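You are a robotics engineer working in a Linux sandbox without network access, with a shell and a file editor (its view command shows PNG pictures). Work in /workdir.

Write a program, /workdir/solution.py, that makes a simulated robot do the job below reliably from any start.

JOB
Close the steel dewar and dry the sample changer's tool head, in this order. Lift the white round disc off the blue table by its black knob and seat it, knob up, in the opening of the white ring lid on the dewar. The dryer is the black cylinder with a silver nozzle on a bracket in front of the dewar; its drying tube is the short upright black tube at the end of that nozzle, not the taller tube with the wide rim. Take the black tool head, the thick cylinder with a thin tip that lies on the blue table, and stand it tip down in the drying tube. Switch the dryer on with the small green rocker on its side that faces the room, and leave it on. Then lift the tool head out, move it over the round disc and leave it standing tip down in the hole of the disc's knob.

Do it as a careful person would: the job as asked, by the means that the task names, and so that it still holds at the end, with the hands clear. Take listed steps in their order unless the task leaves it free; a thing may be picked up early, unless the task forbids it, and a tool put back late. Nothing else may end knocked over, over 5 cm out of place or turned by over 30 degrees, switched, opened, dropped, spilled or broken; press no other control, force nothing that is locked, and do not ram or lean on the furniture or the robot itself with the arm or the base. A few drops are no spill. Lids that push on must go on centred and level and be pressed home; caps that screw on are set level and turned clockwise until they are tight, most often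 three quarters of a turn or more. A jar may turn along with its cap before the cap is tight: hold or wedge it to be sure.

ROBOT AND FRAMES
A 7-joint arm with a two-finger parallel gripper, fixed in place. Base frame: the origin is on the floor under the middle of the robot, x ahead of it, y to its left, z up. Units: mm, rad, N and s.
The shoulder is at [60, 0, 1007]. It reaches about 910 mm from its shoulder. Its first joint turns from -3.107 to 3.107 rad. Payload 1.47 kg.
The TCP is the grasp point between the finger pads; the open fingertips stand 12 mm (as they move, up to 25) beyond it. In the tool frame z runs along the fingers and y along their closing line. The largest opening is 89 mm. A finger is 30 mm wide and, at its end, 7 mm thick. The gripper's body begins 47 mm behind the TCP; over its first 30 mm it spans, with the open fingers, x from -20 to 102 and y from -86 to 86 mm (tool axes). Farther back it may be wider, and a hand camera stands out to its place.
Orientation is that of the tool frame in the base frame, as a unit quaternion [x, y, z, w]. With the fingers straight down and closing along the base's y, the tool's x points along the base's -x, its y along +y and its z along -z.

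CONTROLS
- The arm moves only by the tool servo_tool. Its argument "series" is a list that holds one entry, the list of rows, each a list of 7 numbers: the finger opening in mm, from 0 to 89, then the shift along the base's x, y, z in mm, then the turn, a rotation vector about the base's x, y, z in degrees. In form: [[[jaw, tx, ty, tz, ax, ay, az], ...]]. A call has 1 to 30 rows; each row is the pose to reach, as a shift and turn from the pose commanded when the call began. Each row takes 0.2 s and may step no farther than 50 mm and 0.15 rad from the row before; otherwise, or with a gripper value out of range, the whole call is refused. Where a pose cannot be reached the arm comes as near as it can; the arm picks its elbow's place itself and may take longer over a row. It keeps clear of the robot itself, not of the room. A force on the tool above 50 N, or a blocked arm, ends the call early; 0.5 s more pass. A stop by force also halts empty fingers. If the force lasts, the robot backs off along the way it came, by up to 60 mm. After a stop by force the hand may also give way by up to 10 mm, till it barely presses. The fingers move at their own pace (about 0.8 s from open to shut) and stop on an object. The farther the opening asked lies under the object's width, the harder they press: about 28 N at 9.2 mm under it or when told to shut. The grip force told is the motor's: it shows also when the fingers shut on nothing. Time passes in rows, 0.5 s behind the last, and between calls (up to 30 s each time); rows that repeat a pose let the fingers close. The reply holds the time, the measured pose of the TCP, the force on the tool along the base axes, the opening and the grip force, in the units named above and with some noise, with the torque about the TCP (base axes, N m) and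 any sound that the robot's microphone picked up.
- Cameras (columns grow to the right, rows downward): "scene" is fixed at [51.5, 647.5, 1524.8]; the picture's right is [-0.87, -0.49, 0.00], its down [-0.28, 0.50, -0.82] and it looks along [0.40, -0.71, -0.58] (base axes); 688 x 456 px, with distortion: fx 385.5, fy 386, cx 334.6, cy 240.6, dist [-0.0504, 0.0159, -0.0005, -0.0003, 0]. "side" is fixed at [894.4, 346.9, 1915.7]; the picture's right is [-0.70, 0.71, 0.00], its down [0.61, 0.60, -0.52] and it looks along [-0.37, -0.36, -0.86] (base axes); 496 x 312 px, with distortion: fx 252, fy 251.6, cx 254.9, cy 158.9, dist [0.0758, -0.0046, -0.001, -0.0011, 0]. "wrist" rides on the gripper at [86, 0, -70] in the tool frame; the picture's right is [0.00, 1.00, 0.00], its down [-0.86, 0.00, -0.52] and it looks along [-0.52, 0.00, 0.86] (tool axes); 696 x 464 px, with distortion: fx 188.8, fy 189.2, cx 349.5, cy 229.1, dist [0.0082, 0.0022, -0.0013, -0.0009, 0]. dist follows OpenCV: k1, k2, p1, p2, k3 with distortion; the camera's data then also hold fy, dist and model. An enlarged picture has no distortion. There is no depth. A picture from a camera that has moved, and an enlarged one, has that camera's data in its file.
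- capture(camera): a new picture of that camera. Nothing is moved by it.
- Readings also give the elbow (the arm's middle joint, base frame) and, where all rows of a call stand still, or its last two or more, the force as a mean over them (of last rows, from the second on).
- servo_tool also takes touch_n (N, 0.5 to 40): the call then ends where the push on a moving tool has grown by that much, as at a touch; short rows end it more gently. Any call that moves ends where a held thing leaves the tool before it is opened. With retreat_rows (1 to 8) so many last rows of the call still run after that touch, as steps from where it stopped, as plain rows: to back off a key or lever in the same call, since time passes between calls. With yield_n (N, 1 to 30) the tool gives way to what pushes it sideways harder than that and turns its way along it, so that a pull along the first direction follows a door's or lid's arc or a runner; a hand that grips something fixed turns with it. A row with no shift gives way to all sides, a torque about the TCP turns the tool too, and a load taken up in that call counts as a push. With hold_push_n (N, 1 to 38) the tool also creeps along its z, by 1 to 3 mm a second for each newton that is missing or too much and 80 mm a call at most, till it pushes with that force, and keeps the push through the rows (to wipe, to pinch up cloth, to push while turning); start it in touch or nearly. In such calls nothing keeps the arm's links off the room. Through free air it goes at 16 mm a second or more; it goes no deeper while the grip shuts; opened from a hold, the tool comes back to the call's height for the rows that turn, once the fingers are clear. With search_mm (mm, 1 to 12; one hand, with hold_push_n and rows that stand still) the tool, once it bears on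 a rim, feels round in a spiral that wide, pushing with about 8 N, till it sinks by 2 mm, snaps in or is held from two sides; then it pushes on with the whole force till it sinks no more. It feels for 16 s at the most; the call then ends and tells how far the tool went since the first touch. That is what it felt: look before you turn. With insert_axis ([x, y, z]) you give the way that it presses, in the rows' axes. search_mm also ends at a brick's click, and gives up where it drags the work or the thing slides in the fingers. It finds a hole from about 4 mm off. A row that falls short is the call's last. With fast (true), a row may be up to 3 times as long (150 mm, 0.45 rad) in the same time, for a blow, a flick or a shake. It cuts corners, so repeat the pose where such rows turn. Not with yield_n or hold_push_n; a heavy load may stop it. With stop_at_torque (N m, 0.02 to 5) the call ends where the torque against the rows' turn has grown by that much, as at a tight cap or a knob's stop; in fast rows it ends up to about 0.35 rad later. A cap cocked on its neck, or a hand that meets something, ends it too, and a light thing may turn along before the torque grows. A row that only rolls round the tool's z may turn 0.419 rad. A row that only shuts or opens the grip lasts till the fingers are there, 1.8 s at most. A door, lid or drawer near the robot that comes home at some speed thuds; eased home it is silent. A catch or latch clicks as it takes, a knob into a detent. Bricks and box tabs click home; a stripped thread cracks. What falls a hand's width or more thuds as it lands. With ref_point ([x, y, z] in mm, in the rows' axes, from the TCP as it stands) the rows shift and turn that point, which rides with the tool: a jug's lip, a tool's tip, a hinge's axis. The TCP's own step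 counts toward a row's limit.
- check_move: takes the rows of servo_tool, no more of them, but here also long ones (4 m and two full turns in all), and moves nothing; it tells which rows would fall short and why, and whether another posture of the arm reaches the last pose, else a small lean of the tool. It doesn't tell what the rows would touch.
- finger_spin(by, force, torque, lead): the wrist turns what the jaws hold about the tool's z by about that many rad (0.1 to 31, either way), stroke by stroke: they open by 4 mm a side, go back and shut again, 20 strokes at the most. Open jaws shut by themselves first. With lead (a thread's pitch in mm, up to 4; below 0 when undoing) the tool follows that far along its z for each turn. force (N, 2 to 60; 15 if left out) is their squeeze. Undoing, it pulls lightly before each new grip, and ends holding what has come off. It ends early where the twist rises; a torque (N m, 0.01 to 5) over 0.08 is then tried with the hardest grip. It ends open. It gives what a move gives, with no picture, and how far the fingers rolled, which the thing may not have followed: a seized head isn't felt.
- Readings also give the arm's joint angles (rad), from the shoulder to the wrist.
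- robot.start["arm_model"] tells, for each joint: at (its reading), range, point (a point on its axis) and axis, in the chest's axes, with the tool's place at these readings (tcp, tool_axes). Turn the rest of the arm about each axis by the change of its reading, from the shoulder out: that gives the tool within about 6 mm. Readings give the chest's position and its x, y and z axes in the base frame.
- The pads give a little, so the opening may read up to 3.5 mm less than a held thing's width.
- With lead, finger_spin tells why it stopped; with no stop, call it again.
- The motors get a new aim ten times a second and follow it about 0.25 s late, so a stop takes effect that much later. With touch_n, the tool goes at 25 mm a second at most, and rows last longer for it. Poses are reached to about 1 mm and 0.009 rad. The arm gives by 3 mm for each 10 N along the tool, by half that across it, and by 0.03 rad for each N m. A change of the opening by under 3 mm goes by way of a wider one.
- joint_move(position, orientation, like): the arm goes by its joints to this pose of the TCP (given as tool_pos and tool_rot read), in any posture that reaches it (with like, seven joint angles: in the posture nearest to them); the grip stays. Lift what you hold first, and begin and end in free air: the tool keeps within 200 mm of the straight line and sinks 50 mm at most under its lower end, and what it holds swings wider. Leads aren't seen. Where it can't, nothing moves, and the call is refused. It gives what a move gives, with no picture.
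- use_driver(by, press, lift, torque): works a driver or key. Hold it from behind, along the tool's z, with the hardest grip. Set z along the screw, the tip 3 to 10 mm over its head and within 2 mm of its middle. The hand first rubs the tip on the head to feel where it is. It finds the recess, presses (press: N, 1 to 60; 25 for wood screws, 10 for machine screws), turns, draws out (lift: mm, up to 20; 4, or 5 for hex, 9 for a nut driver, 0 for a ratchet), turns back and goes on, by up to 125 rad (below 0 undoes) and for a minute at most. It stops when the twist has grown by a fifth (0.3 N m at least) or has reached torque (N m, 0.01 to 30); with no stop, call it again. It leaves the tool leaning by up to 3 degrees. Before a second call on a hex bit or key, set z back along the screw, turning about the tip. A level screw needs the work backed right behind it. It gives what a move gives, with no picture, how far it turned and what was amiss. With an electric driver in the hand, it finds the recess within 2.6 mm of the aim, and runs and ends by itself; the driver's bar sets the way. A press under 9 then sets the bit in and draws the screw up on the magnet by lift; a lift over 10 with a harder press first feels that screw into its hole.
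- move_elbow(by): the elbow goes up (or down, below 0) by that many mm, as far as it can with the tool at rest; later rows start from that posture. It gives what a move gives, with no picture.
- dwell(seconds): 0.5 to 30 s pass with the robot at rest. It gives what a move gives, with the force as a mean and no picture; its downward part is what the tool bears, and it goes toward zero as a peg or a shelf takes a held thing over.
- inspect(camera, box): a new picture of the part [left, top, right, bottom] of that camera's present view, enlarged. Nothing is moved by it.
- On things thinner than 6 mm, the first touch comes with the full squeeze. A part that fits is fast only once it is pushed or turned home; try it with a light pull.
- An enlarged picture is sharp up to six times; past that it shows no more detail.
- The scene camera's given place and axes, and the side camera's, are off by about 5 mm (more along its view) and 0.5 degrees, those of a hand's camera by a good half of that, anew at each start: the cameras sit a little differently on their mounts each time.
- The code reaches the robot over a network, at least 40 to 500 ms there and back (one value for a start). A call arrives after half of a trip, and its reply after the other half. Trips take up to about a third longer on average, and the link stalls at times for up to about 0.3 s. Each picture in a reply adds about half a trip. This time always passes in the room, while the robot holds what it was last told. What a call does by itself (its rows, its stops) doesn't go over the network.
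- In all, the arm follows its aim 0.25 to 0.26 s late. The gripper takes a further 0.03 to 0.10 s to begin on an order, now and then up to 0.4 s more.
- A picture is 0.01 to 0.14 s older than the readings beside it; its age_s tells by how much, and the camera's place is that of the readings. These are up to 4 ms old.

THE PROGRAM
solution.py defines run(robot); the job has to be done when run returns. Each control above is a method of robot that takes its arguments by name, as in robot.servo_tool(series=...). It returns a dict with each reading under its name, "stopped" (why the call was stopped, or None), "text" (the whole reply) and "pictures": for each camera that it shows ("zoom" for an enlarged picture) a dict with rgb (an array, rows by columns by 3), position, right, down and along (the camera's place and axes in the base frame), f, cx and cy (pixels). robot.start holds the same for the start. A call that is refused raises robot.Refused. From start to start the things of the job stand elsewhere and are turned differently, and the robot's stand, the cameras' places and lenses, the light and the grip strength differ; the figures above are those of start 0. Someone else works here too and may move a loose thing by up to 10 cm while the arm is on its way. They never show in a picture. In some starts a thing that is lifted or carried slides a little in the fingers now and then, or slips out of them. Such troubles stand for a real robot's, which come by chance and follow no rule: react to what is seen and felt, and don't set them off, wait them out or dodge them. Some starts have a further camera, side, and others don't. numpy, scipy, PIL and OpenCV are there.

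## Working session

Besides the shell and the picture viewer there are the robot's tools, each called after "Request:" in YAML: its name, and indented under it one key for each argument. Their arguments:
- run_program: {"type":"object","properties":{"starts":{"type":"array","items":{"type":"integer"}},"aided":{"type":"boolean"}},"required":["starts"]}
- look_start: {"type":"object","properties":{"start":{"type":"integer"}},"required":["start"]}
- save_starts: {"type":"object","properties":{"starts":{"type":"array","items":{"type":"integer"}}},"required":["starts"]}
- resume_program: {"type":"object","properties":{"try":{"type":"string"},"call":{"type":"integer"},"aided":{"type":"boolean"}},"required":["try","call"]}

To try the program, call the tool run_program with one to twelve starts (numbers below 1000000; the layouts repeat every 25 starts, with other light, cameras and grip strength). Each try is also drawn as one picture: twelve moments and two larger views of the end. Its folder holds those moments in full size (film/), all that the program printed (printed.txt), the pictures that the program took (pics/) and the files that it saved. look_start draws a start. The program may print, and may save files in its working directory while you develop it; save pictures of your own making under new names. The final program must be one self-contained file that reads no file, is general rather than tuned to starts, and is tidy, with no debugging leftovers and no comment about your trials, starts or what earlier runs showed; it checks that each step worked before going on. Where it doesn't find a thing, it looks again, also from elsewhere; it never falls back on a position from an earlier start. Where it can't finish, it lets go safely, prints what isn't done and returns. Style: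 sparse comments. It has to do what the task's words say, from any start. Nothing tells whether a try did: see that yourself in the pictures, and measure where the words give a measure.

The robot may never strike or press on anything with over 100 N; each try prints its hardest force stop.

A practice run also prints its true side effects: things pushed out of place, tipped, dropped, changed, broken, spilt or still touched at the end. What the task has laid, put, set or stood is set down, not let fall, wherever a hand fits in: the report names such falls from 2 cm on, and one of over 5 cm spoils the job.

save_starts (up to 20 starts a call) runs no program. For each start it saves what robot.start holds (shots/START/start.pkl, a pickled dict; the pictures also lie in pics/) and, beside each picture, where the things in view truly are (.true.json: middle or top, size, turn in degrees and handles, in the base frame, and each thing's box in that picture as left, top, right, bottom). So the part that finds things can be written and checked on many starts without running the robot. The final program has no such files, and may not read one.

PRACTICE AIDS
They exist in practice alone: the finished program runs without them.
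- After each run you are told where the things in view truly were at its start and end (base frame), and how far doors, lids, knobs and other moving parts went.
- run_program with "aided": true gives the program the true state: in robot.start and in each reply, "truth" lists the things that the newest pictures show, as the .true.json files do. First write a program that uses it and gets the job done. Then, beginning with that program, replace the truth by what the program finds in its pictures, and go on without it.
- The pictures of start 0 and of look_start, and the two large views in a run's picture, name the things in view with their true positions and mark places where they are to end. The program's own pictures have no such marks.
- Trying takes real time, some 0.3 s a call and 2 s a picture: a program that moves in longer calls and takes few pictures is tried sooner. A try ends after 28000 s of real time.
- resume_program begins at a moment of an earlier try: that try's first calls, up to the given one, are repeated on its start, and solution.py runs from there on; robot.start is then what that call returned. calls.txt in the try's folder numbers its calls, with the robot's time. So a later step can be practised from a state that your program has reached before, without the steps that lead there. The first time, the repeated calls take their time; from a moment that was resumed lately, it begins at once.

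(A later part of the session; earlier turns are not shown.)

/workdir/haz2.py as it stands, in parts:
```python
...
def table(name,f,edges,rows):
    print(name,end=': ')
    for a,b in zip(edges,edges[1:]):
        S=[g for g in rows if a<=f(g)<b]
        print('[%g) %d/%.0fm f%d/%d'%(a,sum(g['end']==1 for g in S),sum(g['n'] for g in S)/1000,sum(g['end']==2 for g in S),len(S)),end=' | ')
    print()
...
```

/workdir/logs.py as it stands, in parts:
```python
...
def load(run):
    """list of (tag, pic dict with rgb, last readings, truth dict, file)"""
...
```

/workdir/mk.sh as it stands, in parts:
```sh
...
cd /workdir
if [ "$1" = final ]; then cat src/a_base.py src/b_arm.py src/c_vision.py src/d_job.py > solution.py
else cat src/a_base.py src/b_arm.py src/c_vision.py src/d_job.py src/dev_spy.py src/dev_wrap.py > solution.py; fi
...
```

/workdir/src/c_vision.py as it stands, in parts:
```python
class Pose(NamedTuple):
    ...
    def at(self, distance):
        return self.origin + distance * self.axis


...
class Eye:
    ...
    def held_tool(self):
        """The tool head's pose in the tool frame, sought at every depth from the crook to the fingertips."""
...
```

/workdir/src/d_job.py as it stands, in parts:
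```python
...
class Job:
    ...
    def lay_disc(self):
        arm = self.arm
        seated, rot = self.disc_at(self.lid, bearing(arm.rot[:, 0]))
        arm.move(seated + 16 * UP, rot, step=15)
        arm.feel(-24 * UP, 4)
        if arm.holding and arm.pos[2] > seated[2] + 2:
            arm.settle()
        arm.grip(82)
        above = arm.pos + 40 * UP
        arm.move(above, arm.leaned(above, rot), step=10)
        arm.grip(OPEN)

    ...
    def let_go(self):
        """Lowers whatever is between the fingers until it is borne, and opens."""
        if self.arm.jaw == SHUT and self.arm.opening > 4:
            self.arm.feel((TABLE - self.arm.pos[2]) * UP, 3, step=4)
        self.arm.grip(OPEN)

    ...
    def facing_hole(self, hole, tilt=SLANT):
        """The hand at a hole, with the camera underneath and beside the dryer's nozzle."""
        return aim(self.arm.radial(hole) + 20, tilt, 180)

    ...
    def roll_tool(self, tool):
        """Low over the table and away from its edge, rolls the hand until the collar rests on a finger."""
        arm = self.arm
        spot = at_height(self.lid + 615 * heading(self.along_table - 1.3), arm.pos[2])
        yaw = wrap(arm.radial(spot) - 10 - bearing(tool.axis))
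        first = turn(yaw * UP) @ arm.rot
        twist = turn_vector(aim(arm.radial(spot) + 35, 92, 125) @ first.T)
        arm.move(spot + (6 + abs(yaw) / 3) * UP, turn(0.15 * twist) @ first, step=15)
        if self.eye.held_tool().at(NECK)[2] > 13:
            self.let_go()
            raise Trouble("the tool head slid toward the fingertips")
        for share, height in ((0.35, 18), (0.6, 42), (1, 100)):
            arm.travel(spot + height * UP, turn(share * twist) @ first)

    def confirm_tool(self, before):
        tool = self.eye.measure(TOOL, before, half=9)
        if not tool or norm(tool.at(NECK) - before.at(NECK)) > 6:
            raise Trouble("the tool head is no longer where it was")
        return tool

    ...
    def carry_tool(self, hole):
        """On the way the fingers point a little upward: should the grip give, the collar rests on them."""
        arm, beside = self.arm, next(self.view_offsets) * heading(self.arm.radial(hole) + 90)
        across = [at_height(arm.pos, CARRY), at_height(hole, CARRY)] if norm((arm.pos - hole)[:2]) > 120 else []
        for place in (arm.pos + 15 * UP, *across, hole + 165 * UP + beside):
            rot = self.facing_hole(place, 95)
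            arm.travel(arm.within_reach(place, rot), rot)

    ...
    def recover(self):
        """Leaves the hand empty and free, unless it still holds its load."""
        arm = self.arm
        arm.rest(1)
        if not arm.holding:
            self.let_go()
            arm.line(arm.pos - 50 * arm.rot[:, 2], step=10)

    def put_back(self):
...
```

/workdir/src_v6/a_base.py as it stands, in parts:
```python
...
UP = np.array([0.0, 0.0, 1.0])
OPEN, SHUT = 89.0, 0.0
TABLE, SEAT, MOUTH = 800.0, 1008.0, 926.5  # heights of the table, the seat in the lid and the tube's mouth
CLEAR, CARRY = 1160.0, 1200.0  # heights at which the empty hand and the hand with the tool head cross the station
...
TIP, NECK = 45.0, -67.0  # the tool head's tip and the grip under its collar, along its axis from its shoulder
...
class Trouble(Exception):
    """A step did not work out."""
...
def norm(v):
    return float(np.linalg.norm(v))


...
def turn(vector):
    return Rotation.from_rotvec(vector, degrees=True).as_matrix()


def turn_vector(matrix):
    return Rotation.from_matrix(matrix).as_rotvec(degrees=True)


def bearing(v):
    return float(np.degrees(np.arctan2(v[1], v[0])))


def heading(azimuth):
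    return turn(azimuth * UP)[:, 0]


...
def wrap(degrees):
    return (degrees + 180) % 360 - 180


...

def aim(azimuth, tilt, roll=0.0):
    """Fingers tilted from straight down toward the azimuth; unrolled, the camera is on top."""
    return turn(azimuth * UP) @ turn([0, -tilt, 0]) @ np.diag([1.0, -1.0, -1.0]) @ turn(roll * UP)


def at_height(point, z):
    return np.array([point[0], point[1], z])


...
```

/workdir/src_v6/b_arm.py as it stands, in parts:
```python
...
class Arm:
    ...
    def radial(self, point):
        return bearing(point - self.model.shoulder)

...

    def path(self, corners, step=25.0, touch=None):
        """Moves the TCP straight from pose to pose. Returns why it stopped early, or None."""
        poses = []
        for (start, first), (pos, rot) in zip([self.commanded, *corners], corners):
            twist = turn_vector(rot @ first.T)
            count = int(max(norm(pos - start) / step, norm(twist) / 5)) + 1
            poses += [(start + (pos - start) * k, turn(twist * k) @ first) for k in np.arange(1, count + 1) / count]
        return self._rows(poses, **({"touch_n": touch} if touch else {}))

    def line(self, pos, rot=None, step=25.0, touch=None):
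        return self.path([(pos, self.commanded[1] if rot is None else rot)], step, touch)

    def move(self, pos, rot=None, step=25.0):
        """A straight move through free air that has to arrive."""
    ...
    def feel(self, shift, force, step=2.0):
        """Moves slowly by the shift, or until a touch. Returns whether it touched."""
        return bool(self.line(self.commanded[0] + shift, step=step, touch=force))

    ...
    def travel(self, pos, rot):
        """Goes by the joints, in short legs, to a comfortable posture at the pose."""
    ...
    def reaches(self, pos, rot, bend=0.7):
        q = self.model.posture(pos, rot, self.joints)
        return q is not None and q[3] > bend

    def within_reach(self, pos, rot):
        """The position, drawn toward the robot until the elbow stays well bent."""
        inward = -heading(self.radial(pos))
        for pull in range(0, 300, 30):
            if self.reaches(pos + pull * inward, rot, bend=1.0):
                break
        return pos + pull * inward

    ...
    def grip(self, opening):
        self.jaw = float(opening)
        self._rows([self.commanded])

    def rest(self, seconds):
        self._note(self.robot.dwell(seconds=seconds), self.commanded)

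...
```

```bash
cd /workdir && python3 - <<'EOF'
import pickle,glob,numpy as np
for run in sorted(glob.glob('runs/058*')+glob.glob('runs/055*')):
    L=pickle.load(open(run+'/log.pkl','rb'))
    E=[e for e in L if e['tag']=='lay_disc' and 'tool_pos' in e['out']][:4]
    print(run[5:],' | '.join('%s z%.1f F%s T%s %s'%('S' if 'search_mm' in e['kw'] else '',e['out']['tool_pos'][2],np.round(e['out']['ft_force']).astype(int).tolist(),np.round(e['out']['ft_torque'][:2],1).tolist(),(e['out']['stopped'] or '')[15:17]) for e in E[1:3]))
L=pickle.load(open('runs/058_start52/log.pkl','rb')); print(L[41]['out']['text'][-400:])
EOF
```

```text
055_start25  z1035.8 F[0, 0, -2] T[-0.1, -0.0] 10 |  z1036.2 F[0, 0, -1] T[-0.0, 0.0] 
055_start27  z1034.7 F[1, 1, -2] T[0.1, -0.0] 11 |  z1034.9 F[-1, 1, 0] T[-0.0, -0.0] 
055_start28  z1039.3 F[0, 2, -2] T[0.0, 0.1] 9: | S z1034.8 F[3, -9, 6] T[0.1, 0.2] 
055_start33  z1034.6 F[-1, -2, -1] T[0.0, -0.0] 11 |  z1034.5 F[0, 1, 0] T[0.0, -0.0] 
055_start35  z1039.1 F[0, 1, -2] T[-0.0, 0.0] 10 | S z1034.6 F[-2, 0, 1] T[0.1, 0.0] 3:
055_start36  z1034.4 F[0, 0, -1] T[0.1, -0.0] 11 |  z1034.7 F[0, 0, 0] T[0.0, 0.0] 
055_start37  z1035.1 F[-1, 0, -2] T[0.0, 0.0] 11 |  z1035.5 F[1, -1, 0] T[-0.0, 0.0] 
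055_start39  z1034.4 F[0, 0, -2] T[-0.1, 0.0] 11 |  z1034.4 F[0, 0, 1] T[-0.0, -0.0] 
055_start44  z1038.5 F[0, 0, -2] T[-0.0, -0.0] 9: | S z1034.4 F[5, -8, 5] T[0.7, -0.0] 
055_start47  z1034.4 F[0, 1, -2] T[0.0, 0.0] 11 |  z1034.6 F[-1, 0, -1] T[-0.0, -0.0] 
058_start52  z1038.8 F[1, 0, -3] T[0.1, -0.0] 9: | S z1034.5 F[14, 4, 4] T[0.2, 0.2] 
058_start53  z1038.0 F[0, 0, -3] T[-0.0, 0.0] 8: | S z1034.7 F[1, 0, -1] T[-0.0, 0.1] 3:
058_start54  z1034.5 F[0, 0, -1] T[-0.0, 0.0] 12 |  z1034.5 F[0, 0, -1] T[-0.0, 0.0] 
058_start56  z1034.7 F[0, 0, -2] T[-0.0, 0.1] 11 |  z1034.9 F[0, 0, 1] T[-0.0, -0.0] 
058_start58  z1038.8 F[0, 1, -3] T[0.0, -0.0] 9: | S z1034.6 F[-4, 2, 7] T[-0.3, 0.2] 
058_start60  z1034.6 F[0, 0, -1] T[0.1, 0.0] 11 |  z1034.6 F[1, 0, -1] T[0.0, 0.0] 
058_start61  z1034.6 F[0, -1, -1] T[-0.0, 0.0] 12 |  z1034.5 F[-1, -1, 0] T[0.0, 0.0] 
058_start62  z1035.1 F[0, 0, -1] T[0.1, 0.0] 11 |  z1035.4 F[1, 0, -1] T[-0.0, 0.0] 
058_start64  z1034.5 F[-1, 0, -1] T[-0.1, -0.0] 12 |  z1034.6 F[0, 0, 1] T[-0.0, 0.0] 
058_start65  z1040.1 F[0, 0, -2] T[0.0, 0.0] 8: | S z1034.7 F[6, 4, 4] T[-0.0, -0.1] 
058_start69  z1039.7 F[0, 0, -2] T[-0.0, -0.0] 8: | S z1034.3 F[-1, -2, -2] T[-0.1, 0.0] 3:
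058_start72  z1036.4 F[0, 0, -2] T[-0.1, -0.1] 11 | S z1034.8 F[8, 8, 5] T[0.1, 0.0] 
 [0.26, 0.51, 4.84]
ft_torque: [0.19, 0.17, 0.23]
opening: 70.4
gripper_force: 27.5
joint angles: [0.88, 0.255, -0.38, 1.548, 0.096, 1.354, -0.3]
elbow: [149.6, 80.2, 1278.1]
joints allow a turn about the tool's z of: [3.84, -2.793]
the tool went since the first touch: [-1.3, -1.8, 0.0]
chest position: [0.1, 0.1, 1007.0]
chest axes: [[1.0, 0.0, -0.0004], [0.0, 1.0, -0.0001], [0.0004, 0.0001, 1.0]]
```

```bash
cd /workdir && python3 - <<'EOF'
def sub(p,*pairs):
    s=open(p).read()
    for a,b in pairs:
        assert s.count(a)==1,(p,a)
        s=s.replace(a,b)
    open(p,'w').write(s)
sub('src/a_base.py',('''def aim(azimuth''','''def blend(first, last, share):
    """The orientation this far from the first to the last."""
    return turn(share * turn_vector(last @ first.T)) @ first


def aim(azimuth'''))
sub('src/b_arm.py',('''    def path(self, corners, step=25.0, touch=None):
        """Moves the TCP straight from pose to pose. Returns why it stopped early, or None."""
        poses = []
        for (start, first), (pos, rot) in zip([self.commanded, *corners], corners):
            twist = turn_vector(rot @ first.T)
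            count = int(max(norm(pos - start) / step, norm(twist) / 5)) + 1
            poses += [(start + (pos - start) * k, turn(twist * k) @ first) for k in np.arange(1, count + 1) / count]
''','''    def path(self, corners, step=25.0, touch=None, twist=5.0):
        """Moves the TCP straight from pose to pose. Returns why it stopped early, or None."""
        poses = []
        for (start, first), (pos, rot) in zip([self.commanded, *corners], corners):
            count = int(max(norm(pos - start) / step, norm(turn_vector(rot @ first.T)) / twist)) + 1
            poses += [(start + (pos - start) * k, blend(first, rot, k)) for k in np.arange(1, count + 1) / count]
'''),
('''    def within_reach(self, pos, rot):
        """The position, drawn toward the robot until the elbow stays well bent."""
        inward = -heading(self.radial(pos))
        for pull in range(0, 300, 30):
            if self.reaches(pos + pull * inward, rot, bend=1.0):
''','''    def within_reach(self, pos, rot, bend=1.0):
        """The position, drawn toward the robot until the elbow stays well bent."""
        inward = -heading(self.radial(pos))
        for pull in range(0, 300, 30):
            if self.reaches(pos + pull * inward, rot, bend):
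'''))
s=open('src/d_job.py').read()
old=s[s.index("        spot = at_height(self.lid + 615"):s.index("    def confirm_tool")]
sub('src/d_job.py',(old,'''        spot = at_height(self.lid + 615 * heading(self.along_table - 1.3), TABLE + 44)
        yaw = wrap(arm.radial(spot) - 10 - bearing(tool.axis))
        first, last = turn(yaw * UP) @ arm.rot, aim(arm.radial(spot) + 35, 92, 120)
        spot = arm.within_reach(spot, blend(first, last, 0.15), bend=0.7)
        arm.move(spot + abs(yaw) / 3 * UP, blend(first, last, 0.15), step=15)
        if self.eye.held_tool().at(NECK)[2] > 13:
            raise Trouble("the tool head slid toward the fingertips")
        arm.travel(spot + 10 * UP, blend(first, last, 0.45))
        upright = spot + 130 * UP, self.facing_hole(spot, 95)
        if arm.path([(spot + 15 * UP, blend(first, last, 0.72)), (spot + 34 * UP, last), upright], twist=8.4):
            raise Trouble("the tool head did not come upright")

'''),
("arm.feel(-24 * UP, 4)","arm.feel(-24 * UP, 9)"),
('''        across = [at_height(arm.pos, CARRY), at_height(hole, CARRY)] if norm((arm.pos - hole)[:2]) > 120 else []
        for place in (arm.pos + 15 * UP, *across, hole + 165 * UP + beside):
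''','''        across = [at_height(arm.pos, CARRY), at_height(hole, CARRY)] if norm((arm.pos - hole)[:2]) > 120 else []
        arm.move(arm.pos + 40 * UP, step=15)
        for place in (*across, hole + 165 * UP + beside):
'''),
('''        """Leaves the hand empty and free, unless it still holds its load."""
        arm = self.arm
        arm.rest(1)
        if not arm.holding:
            self.let_go()
            arm.line(arm.pos - 50 * arm.rot[:, 2], step=10)
''','''        """Leaves the hand empty and free, unless it still holds its load well above the table."""
        arm = self.arm
        arm.rest(1)
        if arm.holding and arm.pos[2] > TABLE + 70:
            return
        if arm.opening > 4:
            self.let_go()
        back = arm.pos - 50 * arm.rot[:, 2]
        arm.line(at_height(back, max(back[2], TABLE + 110)), step=10)
        arm.grip(OPEN)
'''))
EOF
sh mk.sh dev; rm -rf src_v7; cp -r src src_v7
```

```text
1055 solution.py
```

Request:
run_program:
  starts: [79,85,83,94,78]
  aided: true

```text
start 79: the program ran to its end; ended at 256 s after 132 calls; force stops 0; side effects: none; picture: runs/062_start79/film.png
truly, at the start (base frame, mm): round disc middle [243.0, 647.0, 815.0], turned -149.0 degrees; ring lid seat top [528.0, 361.0, 1008.0], turned -45.0 degrees; tool head middle [56.0, 795.0, 825.0], turned -45.0 degrees; drying tube top [628.0, -84.0, 882.0], turned -45.0 degrees; disc port top [243.0, 647.0, 786.0], turned -149.0 degrees; ring lid middle [528.0, 361.0, 1005.0], turned -45.0 degrees
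truly, at the end (base frame, mm): round disc middle [527.0, 361.0, 1023.0], turned 120.0 degrees; ring lid seat top [528.0, 361.0, 1008.0], turned -45.0 degrees; tool head middle [526.0, 355.0, 1086.0], turned 70.0 degrees; drying tube top [628.0, -84.0, 882.0], turned -45.0 degrees; disc port top [527.0, 361.0, 994.0], turned 120.0 degrees; ring lid middle [528.0, 361.0, 1005.0], turned -45.0 degrees
truly, parts that move: dryer switch turns from 12 (shut) to -12 (open) degrees: 12 at the start, -12 to 12 on the way, -12 at the end; red stop button slides from 0 (shut) to 5 (open) mm: 0 at the start, 0 to 0 on the way, 0 at the end; right mirror knob turns from -150 (shut) to 150 (open) degrees: 40 at the start, 40 to 40 on the way, 40 at the end; left mirror knob turns from -150 (shut) to 150 (open) degrees: 0 at the start, 0 to 0 on the way, 0 at the end; yellow cable tag turns from -70 (shut) to 70 (open) degrees: 0 at the start, 0 to 0 on the way, 0 at the end; goniometer turntable turns from -16 (shut) to 16 (open) degrees: 0 at the start, 0 to 0 on the way, 0 at the end; scan button slides from 0 (shut) to 3 (open) mm: -0 at the start, -0 to -0 on the way, -0 at the end
The dewar is closed, the dryer is on and the tool head stands in the disc's knob.

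start 85: the program ran to its end; ended at 284 s after 163 calls; force stops 0; side effects: none; picture: runs/062_start85/film.png
truly, at the start (base frame, mm): round disc middle [679.0, 184.0, 815.0], turned 111.0 degrees; ring lid seat top [679.0, -168.0, 1008.0], turned -90.0 degrees; tool head middle [652.0, 472.0, 825.0], turned -90.0 degrees; drying tube top [435.0, -554.0, 882.0], turned -90.0 degrees; dryer switch middle [397.0, -398.0, 863.0], turned to 12.0 degrees (shut 12.0, open -12.0); disc port top [679.0, 184.0, 786.0], turned 111.0 degrees; ring lid middle [679.0, -168.0, 1005.0], turned -90.0 degrees
truly, at the end (base frame, mm): round disc middle [678.0, -168.0, 1023.0], turned 23.0 degrees; ring lid seat top [679.0, -168.0, 1008.0], turned -90.0 degrees; tool head middle [670.0, -170.0, 1086.0], turned 16.0 degrees; drying tube top [435.0, -554.0, 882.0], turned -90.0 degrees; dryer switch middle [397.0, -398.0, 863.0], turned to -12.0 degrees (shut 12.0, open -12.0); disc port top [678.0, -168.0, 994.0], turned 23.0 degrees; ring lid middle [679.0, -168.0, 1005.0], turned -90.0 degrees
truly, parts that move: dryer switch turns from 12 (shut) to -12 (open) degrees: 12 at the start, -12 to 12 on the way, -12 at the end; red stop button slides from 0 (shut) to 5 (open) mm: 0 at the start, 0 to 0 on the way, 0 at the end; right mirror knob turns from -150 (shut) to 150 (open) degrees: 40 at the start, 40 to 40 on the way, 40 at the end; left mirror knob turns from -150 (shut) to 150 (open) degrees: 0 at the start, 0 to 0 on the way, 0 at the end; cream cable tag turns from -70 (shut) to 70 (open) degrees: -0 at the start, -0 to -0 on the way, -0 at the end; yellow cable tag turns from -70 (shut) to 70 (open) degrees: 0 at the start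, 0 to 0 on the way, 0 at the end; goniometer turntable turns from -16 (shut) to 16 (open) degrees: 0 at the start, 0 to 0 on the way, 0 at the end; scan button slides from 0 (shut) to 3 (open) mm: -0 at the start, -0 to -0 on the way, -0 at the end
seat disc: the knob slid in the fingers
stand tool in knob: the tool head's tip missed the hole
The dewar is closed, the dryer is on and the tool head stands in the disc's knob.

start 83: the program ran to its end; ended at 249 s after 145 calls; force stops 0; side effects: none; picture: runs/062_start83/film.png
truly, at the start (base frame, mm): round disc middle [478.0, 50.0, 815.0], turned 24.0 degrees; ring lid seat top [479.0, -318.0, 1008.0], turned -90.0 degrees; tool head middle [452.0, 322.0, 825.0], turned -90.0 degrees; drying tube top [235.0, -704.0, 882.0], turned -90.0 degrees; disc port top [478.0, 50.0, 786.0], turned 24.0 degrees
truly, at the end (base frame, mm): round disc middle [479.0, -319.0, 1023.0], turned -66.0 degrees; ring lid seat top [479.0, -318.0, 1008.0], turned -90.0 degrees; tool head middle [473.0, -318.0, 1086.0], turned -6.0 degrees; drying tube top [235.0, -704.0, 882.0], turned -90.0 degrees; disc port top [479.0, -319.0, 994.0], turned -66.0 degrees; ring lid middle [479.0, -318.0, 1005.0], turned -90.0 degrees; yellow cable tag middle [481.0, -148.0, 825.0], turned to 0.0 degrees (shut -70.0, open 70.0); small spot lamp middle [698.0, -116.0, 943.0], turned -90.0 degrees
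truly, parts that move: yellow cable tag turns from -70 (shut) to 70 (open) degrees: 0 at the start, 0 to 0 on the way, 0 at the end; dryer switch turns from 12 (shut) to -12 (open) degrees: 12 at the start, -12 to 12 on the way, -12 at the end; red stop button slides from 0 (shut) to 5 (open) mm: 0 at the start, 0 to 0 on the way, 0 at the end; right mirror knob turns from -150 (shut) to 150 (open) degrees: 40 at the start, 40 to 40 on the way, 40 at the end; goniometer turntable turns from -16 (shut) to 16 (open) degrees: 0 at the start, 0 to 0 on the way, 0 at the end; left mirror knob turns from -150 (shut) to 150 (open) degrees: 0 at the start, 0 to 0 on the way, 0 at the end; cream cable tag turns from -70 (shut) to 70 (open) degrees: -0 at the start, -0 to -0 on the way, -0 at the end; scan button slides from 0 (shut) to 3 (open) mm: -0 at the start, -0 to -0 on the way, -0 at the end
stand tool in knob: the tool head's tip missed the hole
The dewar is closed, the dryer is on and the tool head stands in the disc's knob.

start 94: the program ran to its end; ended at 383 s after 233 calls; force stops 0; side effects: none; picture: runs/062_start94/film.png
truly, at the start (base frame, mm): round disc middle [451.0, 119.0, 815.0], turned 174.0 degrees; ring lid seat top [429.0, -268.0, 1008.0], turned -90.0 degrees; tool head middle [402.0, 372.0, 825.0], turned -90.0 degrees; drying tube top [185.0, -654.0, 882.0], turned -90.0 degrees; dryer switch middle [147.0, -498.0, 863.0], turned to 12.0 degrees (shut 12.0, open -12.0); disc port top [451.0, 119.0, 786.0], turned 174.0 degrees; ring lid middle [429.0, -268.0, 1005.0], turned -90.0 degrees
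truly, at the end (base frame, mm): round disc middle [429.0, -267.0, 1023.0], turned 67.0 degrees; ring lid seat top [429.0, -268.0, 1008.0], turned -90.0 degrees; tool head middle [425.0, -267.0, 1086.0], turned -5.0 degrees; drying tube top [185.0, -654.0, 882.0], turned -90.0 degrees; disc port top [429.0, -267.0, 994.0], turned 67.0 degrees; ring lid middle [429.0, -268.0, 1005.0], turned -90.0 degrees; yellow cable tag middle [431.0, -98.0, 825.0], turned to 0.0 degrees (shut -70.0, open 70.0); small spot lamp middle [648.0, -66.0, 943.0], turned -90.0 degrees
truly, parts that move: dryer switch turns from 12 (shut) to -12 (open) degrees: 12 at the start, -12 to 12 on the way, -12 at the end; yellow cable tag turns from -70 (shut) to 70 (open) degrees: 0 at the start, 0 to 0 on the way, 0 at the end; red stop button slides from 0 (shut) to 5 (open) mm: 0 at the start, 0 to 0 on the way, 0 at the end; goniometer turntable turns from -16 (shut) to 16 (open) degrees: 0 at the start, 0 to 0 on the way, 0 at the end; right mirror knob turns from -150 (shut) to 150 (open) degrees: 40 at the start, 40 to 40 on the way, 40 at the end; left mirror knob turns from -150 (shut) to 150 (open) degrees: 0 at the start, 0 to 0 on the way, 0 at the end; cream cable tag turns from -70 (shut) to 70 (open) degrees: -0 at the start, -0 to -0 on the way, -0 at the end; scan button slides from 0 (shut) to 3 (open) mm: -0 at the start, -0 to -0 on the way, -0 at the end
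seat disc: the knob slid in the fingers
seat disc: the knob is not between the fingers
seat disc: the knob slid in the fingers
seat disc: the knob slid in the fingers
seat disc: the knob slid in the fingers
The dewar is closed, the dryer is on and the tool head stands in the disc's knob.

start 78: the program ran to its end; ended at 265 s after 135 calls; force stops 0; side effects: none; picture: runs/062_start78/film.png
truly, at the start (base frame, mm): round disc middle [284.0, 557.0, 815.0], turned -121.0 degrees; ring lid seat top [493.0, 326.0, 1008.0], turned -45.0 degrees; tool head middle [21.0, 760.0, 825.0], turned -45.0 degrees; drying tube top [593.0, -119.0, 882.0], turned -45.0 degrees; disc port top [284.0, 557.0, 786.0], turned -121.0 degrees; ring lid middle [493.0, 326.0, 1005.0], turned -45.0 degrees
truly, at the end (base frame, mm): round disc middle [495.0, 328.0, 1023.0], turned 154.0 degrees; ring lid seat top [494.0, 328.0, 1008.0], turned -45.0 degrees; tool head middle [493.0, 324.0, 1086.0], turned 68.0 degrees; drying tube top [593.0, -119.0, 882.0], turned -45.0 degrees; disc port top [495.0, 328.0, 994.0], turned 154.0 degrees; ring lid middle [494.0, 328.0, 1005.0], turned -45.0 degrees
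truly, parts that move: dryer switch turns from 12 (shut) to -12 (open) degrees: 12 at the start, -12 to 12 on the way, -12 at the end; red stop button slides from 0 (shut) to 5 (open) mm: 0 at the start, 0 to 0 on the way, 0 at the end; right mirror knob turns from -150 (shut) to 150 (open) degrees: 40 at the start, 40 to 40 on the way, 40 at the end; yellow cable tag turns from -70 (shut) to 70 (open) degrees: 0 at the start, 0 to 0 on the way, 0 at the end; left mirror knob turns from -150 (shut) to 150 (open) degrees: 0 at the start, 0 to 0 on the way, 0 at the end; cream cable tag turns from -70 (shut) to 70 (open) degrees: -0 at the start, -0 to -0 on the way, -0 at the end; goniometer turntable turns from -16 (shut) to 16 (open) degrees: 0 at the start, 0 to 0 on the way, 0 at the end; scan button slides from 0 (shut) to 3 (open) mm: -0 at the start, -0 to -0 on the way, -0 at the end
The dewar is closed, the dryer is on and the tool head stands in the disc's knob.
```

```bash
cd /workdir && ls && wc -l src/*.py && cat mk.sh && cat src/a_base.py && cat src/b_arm.py
```

```text
armconst.py
cal.pkl
dev.py
grips.py
haz.py
haz2.py
kin.py
layouts.py
lib0.py
logs.py
main.py
main_tube.py
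meas.py
mk.sh
mk_aided.sh
mk_exp.sh
montage.py
pick.py
pics
rep.py
runs
seat.py
sh.py
shots
slide.py
solution.py
src
src_v1
src_v2
src_v3
src_v4
src_v5
src_v6
src_v7
start0
t1.py
t10.py
t11.py
t12.py
t13.py
t14.py
t15.py
t16.py
t17.py
t18.py
t19.py
t2.py
t20.py
t21.py
t22.py
t23.py
t24.py
t25.py
t3.py
t30.py
t31.py
t32.py
t33.py
t34.py
t35.py
t36.py
t37.py
t38.py
t39.py
t4.py
t40.py
t41.py
t42.py
t43.py
t44.py
t45.py
t46.py
t47.py
t48.py
t49.py
t5.py
t50.py
t51.py
t52.py
t53.py
t54.py
t55.py
t56.py
t57.py
t58.py
t6.py
t7.py
t8.py
t9.py
tools_list.py
tr.py
v
   89 src/a_base.py
  135 src/aided_main.py
  200 src/b_arm.py
  299 src/c_vision.py
  394 src/d_job.py
   33 src/dev_spy.py
   40 src/dev_wrap.py
   18 src/exp10.py
   35 src/exp11.py
   27 src/exp12.py
   41 src/exp13.py
   13 src/exp14.py
   30 src/exp15.py
   32 src/exp16.py
   22 src/exp17.py
   25 src/exp18.py
   24 src/exp19.py
   26 src/exp2.py
   15 src/exp20.py
   33 src/exp21.py
   36 src/exp22.py
   33 src/exp23.py
    8 src/exp24.py
    9 src/exp25.py
    4 src/exp26.py
   14 src/exp27.py
   31 src/exp3.py
   22 src/exp4.py
   15 src/exp5.py
   20 src/exp6.py
   21 src/exp7.py
   32 src/exp8.py
   32 src/exp9.py
   36 src/exp_main.py
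 1844 total
# sh mk.sh dev | final
cd /workdir
if [ "$1" = final ]; then cat src/a_base.py src/b_arm.py src/c_vision.py src/d_job.py > solution.py
else cat src/a_base.py src/b_arm.py src/c_vision.py src/d_job.py src/dev_spy.py src/dev_wrap.py > solution.py; fi
python3 -c "import ast;ast.parse(open('/workdir/solution.py').read())" && wc -l solution.py
"""Close the dewar, dry the tool head and stand it in the disc. Units: mm, degrees, N."""
from copy import copy
from itertools import cycle
from typing import NamedTuple

import cv2
import numpy as np
from scipy.ndimage import gaussian_filter1d
from scipy.optimize import least_squares
from scipy.spatial.transform import Rotation

UP = np.array([0.0, 0.0, 1.0])
OPEN, SHUT = 89.0, 0.0
TABLE, SEAT, MOUTH = 800.0, 1008.0, 926.5  # heights of the table, the seat in the lid and the tube's mouth
CLEAR, CARRY = 1160.0, 1200.0  # heights at which the empty hand and the hand with the tool head cross the station
DISC_TOP, KNOB_TOP = 8.0, 31.0  # above the disc's underside
KNOB_GRIP = 68.5  # a smaller opening means that the fingers have left the knob's foot
# The disc's way from beside the flange onto the lid: distance from the lid's middle, height and pitch.
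RAMP = ((332, 1004, 0), (316, 1003, 0), (295, 992, 9), (268, 988, 17), (165, 1020, 17), (138, 1024, 8), (105, 1022, 0))
TIP, NECK = 45.0, -67.0  # the tool head's tip and the grip under its collar, along its axis from its shoulder
SLANT = 70.0  # between the fingers and the held tool head, whose tip is on the camera's side
CAMERA_CORNER = np.array([108.0, 0.0, -85.0])  # in the tool frame


class Trouble(Exception):
    """A step did not work out."""


def unit(v):
    v = np.asarray(v, float)
    return v / np.linalg.norm(v, axis=-1, keepdims=True)


def norm(v):
    return float(np.linalg.norm(v))


def dot(a, b):
    return (a * b).sum(-1)


def turn(vector):
    return Rotation.from_rotvec(vector, degrees=True).as_matrix()


def turn_vector(matrix):
    return Rotation.from_matrix(matrix).as_rotvec(degrees=True)


def bearing(v):
    return float(np.degrees(np.arctan2(v[1], v[0])))


def heading(azimuth):
    return turn(azimuth * UP)[:, 0]


def angle(a, b):
    return float(np.degrees(np.arccos(np.clip(unit(a) @ unit(b), -1, 1))))


def wrap(degrees):
    return (degrees + 180) % 360 - 180


def swing(a, b):
    """The shortest rotation that takes direction a to direction b."""
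    axis = np.cross(a, b)
    return turn(unit(axis) * angle(a, b)) if norm(axis) > 1e-9 else np.eye(3)


def blend(first, last, share):
    """The orientation this far from the first to the last."""
    return turn(share * turn_vector(last @ first.T)) @ first


def aim(azimuth, tilt, roll=0.0):
    """Fingers tilted from straight down toward the azimuth; unrolled, the camera is on top."""
    return turn(azimuth * UP) @ turn([0, -tilt, 0]) @ np.diag([1.0, -1.0, -1.0]) @ turn(roll * UP)


def at_height(point, z):
    return np.array([point[0], point[1], z])


def fingertip(opening):
    """How far the fingertips stand beyond the TCP."""
    return float(np.interp(opening, [0, 28, 57, 72, 80, 89], [24.4, 25, 21.9, 18.1, 15.7, 12.4]))


class Kinematics:
    def __init__(self, start):
        model = start["arm_model"]
        chest, origin = np.array(start["chest axes"]).T, np.array(start["chest position"])
        self.zero = np.array(model["at"])
        self.low, self.high = np.array(model["range"]).T
        self.low[5] = -0.1  # the wrist bends one way only, so it never has to flip over
        self.points = np.array(model["point"]) @ chest.T + origin
        self.axes = unit(np.array(model["axis"]) @ chest.T)
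        self.tcp = chest @ model["tcp"] + origin
        self.rot = Rotation.from_matrix(chest @ np.array(model["tool_axes"]).T).as_matrix()
        self.shoulder = self.points[0]

    def forward(self, q):
        steps = Rotation.from_rotvec(self.axes * (q - self.zero)[:, None]).as_matrix()
        rot, shift, points, axes = np.eye(3), np.zeros(3), [], []
        for point, axis, step in zip(self.points, self.axes, steps):
            points.append(rot @ point + shift)
            axes.append(rot @ axis)
            shift = shift + rot @ (point - step @ point)
            rot = rot @ step
        return rot @ self.tcp + shift, rot @ self.rot, np.array(points), np.array(axes)

    def _strain(self, q):
        """Residuals that favour an upright elbow, a plain wrist and room to the joints' ends."""
        room = np.minimum(q - self.low, self.high - q)
        stretch = max(0.0, 1.0 - q[3])
        return np.r_[q[2], 0.35 * q[4], 3 * np.maximum(0, 0.4 - room), 3 * stretch]

    def posture(self, pos, rot, near):
        """The most comfortable joint angles for a pose, or None."""
        def residuals(q):
            p, r = self.forward(q)[:2]
            return np.r_[p - pos, 4 * turn_vector(r @ rot.T), self._strain(q)]

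        azimuth = np.radians(bearing(pos - self.shoulder))
        best, least = None, np.inf
        for wrist in ((0, 0.9, 0), (0, 0.9, 2.2), (0, 0.9, -2.2), (2, 0.6, 0)):
            seed = np.clip([azimuth, 0.3, 0, 1.6, *wrist], self.low + 0.1, self.high - 0.1)
            fit = least_squares(residuals, seed, bounds=(self.low, self.high), max_nfev=40, ftol=1e-4)
            cost = norm(fit.fun[6:]) ** 2 + 0.002 * norm(fit.x - near) ** 2
            if norm(fit.fun[:6]) < 1.5 and cost < least:
                best, least = fit.x, cost
        return best


class Arm:
    def __init__(self, robot):
        self.robot = robot
        self.state = robot.start
        self.model = Kinematics(robot.start)
        self.jaw = OPEN
        self.heard = ""
        self.commanded = self.pos, self.rot

    @property
    def pos(self):
        return np.array(self.state["tool_pos"], float)

    @property
    def rot(self):
        return Rotation.from_quat(self.state["tool_rot"]).as_matrix()

    @property
    def joints(self):
        return np.array(self.state["joint angles"], float)

    @property
    def opening(self):
        return self.state["opening"]

    @property
    def holding(self):
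        return self.jaw == SHUT and 20 < self.opening < 76

    def radial(self, point):
        return bearing(point - self.model.shoulder)

    def _note(self, reply, commanded):
        self.state = reply
        followed = not reply["stopped"] and self.is_at(*commanded)
        self.commanded = commanded if followed else (self.pos, self.rot)
        self.heard += " ".join(line for line in reply["text"].splitlines() if line.startswith("heard"))
        return reply["stopped"]

    def _rows(self, poses, **options):
        """Passes through the poses, one a row. Returns why it stopped early, or None."""
        for first in range(0, len(poses), 30):
            part, (pos, rot) = poses[first:first + 30], self.commanded
            rows = [[self.jaw, *(p - pos), *turn_vector(r @ rot.T)] for p, r in part]
            stopped = self._note(self.robot.servo_tool(series=[np.round(rows, 4).tolist()], **options), part[-1])
            if stopped:
                return stopped
        return None

    def path(self, corners, step=25.0, touch=None, twist=5.0):
        """Moves the TCP straight from pose to pose. Returns why it stopped early, or None."""
        poses = []
        for (start, first), (pos, rot) in zip([self.commanded, *corners], corners):
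            count = int(max(norm(pos - start) / step, norm(turn_vector(rot @ first.T)) / twist)) + 1
            poses += [(start + (pos - start) * k, blend(first, rot, k)) for k in np.arange(1, count + 1) / count]
        return self._rows(poses, **({"touch_n": touch} if touch else {}))

    def line(self, pos, rot=None, step=25.0, touch=None):
        return self.path([(pos, self.commanded[1] if rot is None else rot)], step, touch)

    def move(self, pos, rot=None, step=25.0):
        """A straight move through free air that has to arrive."""
        rot = self.commanded[1] if rot is None else rot
        stopped = self.line(pos, rot, step)
        if stopped:
            raise Trouble("a move was stopped: " + stopped)
        if not self.is_at(pos, rot):
            self.travel(pos, rot)

    def feel(self, shift, force, step=2.0):
        """Moves slowly by the shift, or until a touch. Returns whether it touched."""
        return bool(self.line(self.commanded[0] + shift, step=step, touch=force))

    def settle(self):
        """Presses lightly and feels round until what it holds sinks into place."""
        self._rows([self.commanded] * 3, hold_push_n=8, search_mm=4)
        self.commanded = self.pos, self.rot

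    def is_at(self, pos, rot):
        return norm(pos - self.pos) < 6 and norm(turn_vector(rot @ self.rot.T)) < 2.5

    def _leg(self, q, pos, rot):
        quaternion = Rotation.from_matrix(rot).as_quat()
        try:
            reply = self.robot.joint_move(position=pos.tolist(), orientation=quaternion.tolist(), like=q.tolist())
        except self.robot.Refused:
            count = int(np.abs(q - self.joints).sum() / 0.06) + 2
            poses = [self.model.forward(k)[:2] for k in np.linspace(self.joints, q, count)[1:]]
            if min(p[2] for p, _ in poses) < min(self.pos[2], pos[2]) - 50:
                raise Trouble("there is no clear way to a pose") from None
            return self._rows(poses)
        return self._note(reply, (pos, rot))

    def travel(self, pos, rot):
        """Goes by the joints, in short legs, to a comfortable posture at the pose."""
        if self.is_at(pos, rot):
            return
        start, goal = self.joints, self.model.posture(pos, rot, self.joints)
        if goal is None:
            raise Trouble("a pose is out of reach")
        change = goal - start
        legs = int(abs(change[0] + change[2]) / 0.9) + 1
        for leg in range(1, legs + 1):
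            q = start + change * leg / legs
            stopped = self._leg(q, *((pos, rot) if leg == legs else self.model.forward(q)[:2]))
            if stopped:
                raise Trouble("a move was stopped: " + stopped)
        if not self.is_at(pos, rot):
            self.line(pos, rot)
        if not self.is_at(pos, rot):
            raise Trouble("the arm fell short of a pose")

    def go(self, pos, rot, height=CLEAR):
        """Goes up, across over the furniture, and down."""
        if self.pos[2] < height - 50:
            self.move(self.within_reach(at_height(self.pos, height), self.rot))
        if pos[2] < height - 50:
            self.travel(self.within_reach(at_height(pos, height), rot), rot)
            self.move(pos, rot)
        else:
            self.travel(pos, rot)

    def reaches(self, pos, rot, bend=0.7):
        q = self.model.posture(pos, rot, self.joints)
        return q is not None and q[3] > bend

    def within_reach(self, pos, rot, bend=1.0):
        """The position, drawn toward the robot until the elbow stays well bent."""
        inward = -heading(self.radial(pos))
        for pull in range(0, 300, 30):
            if self.reaches(pos + pull * inward, rot, bend):
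                break
        return pos + pull * inward

    def leaned(self, pos, rot):
        """The orientation, leaned outward no more than it takes to reach the position."""
        for lean in range(20):
            leaned = swing(-UP, aim(self.radial(pos), lean)[:, 2]) @ rot
            if self.reaches(pos, leaned):
                return leaned
        raise Trouble("a pose is out of reach")

    def grip(self, opening):
        self.jaw = float(opening)
        self._rows([self.commanded])

    def rest(self, seconds):
        self._note(self.robot.dwell(seconds=seconds), self.commanded)

    def weight(self):
        self.rest(0.8)
        return -self.state["mean force"][2]
```

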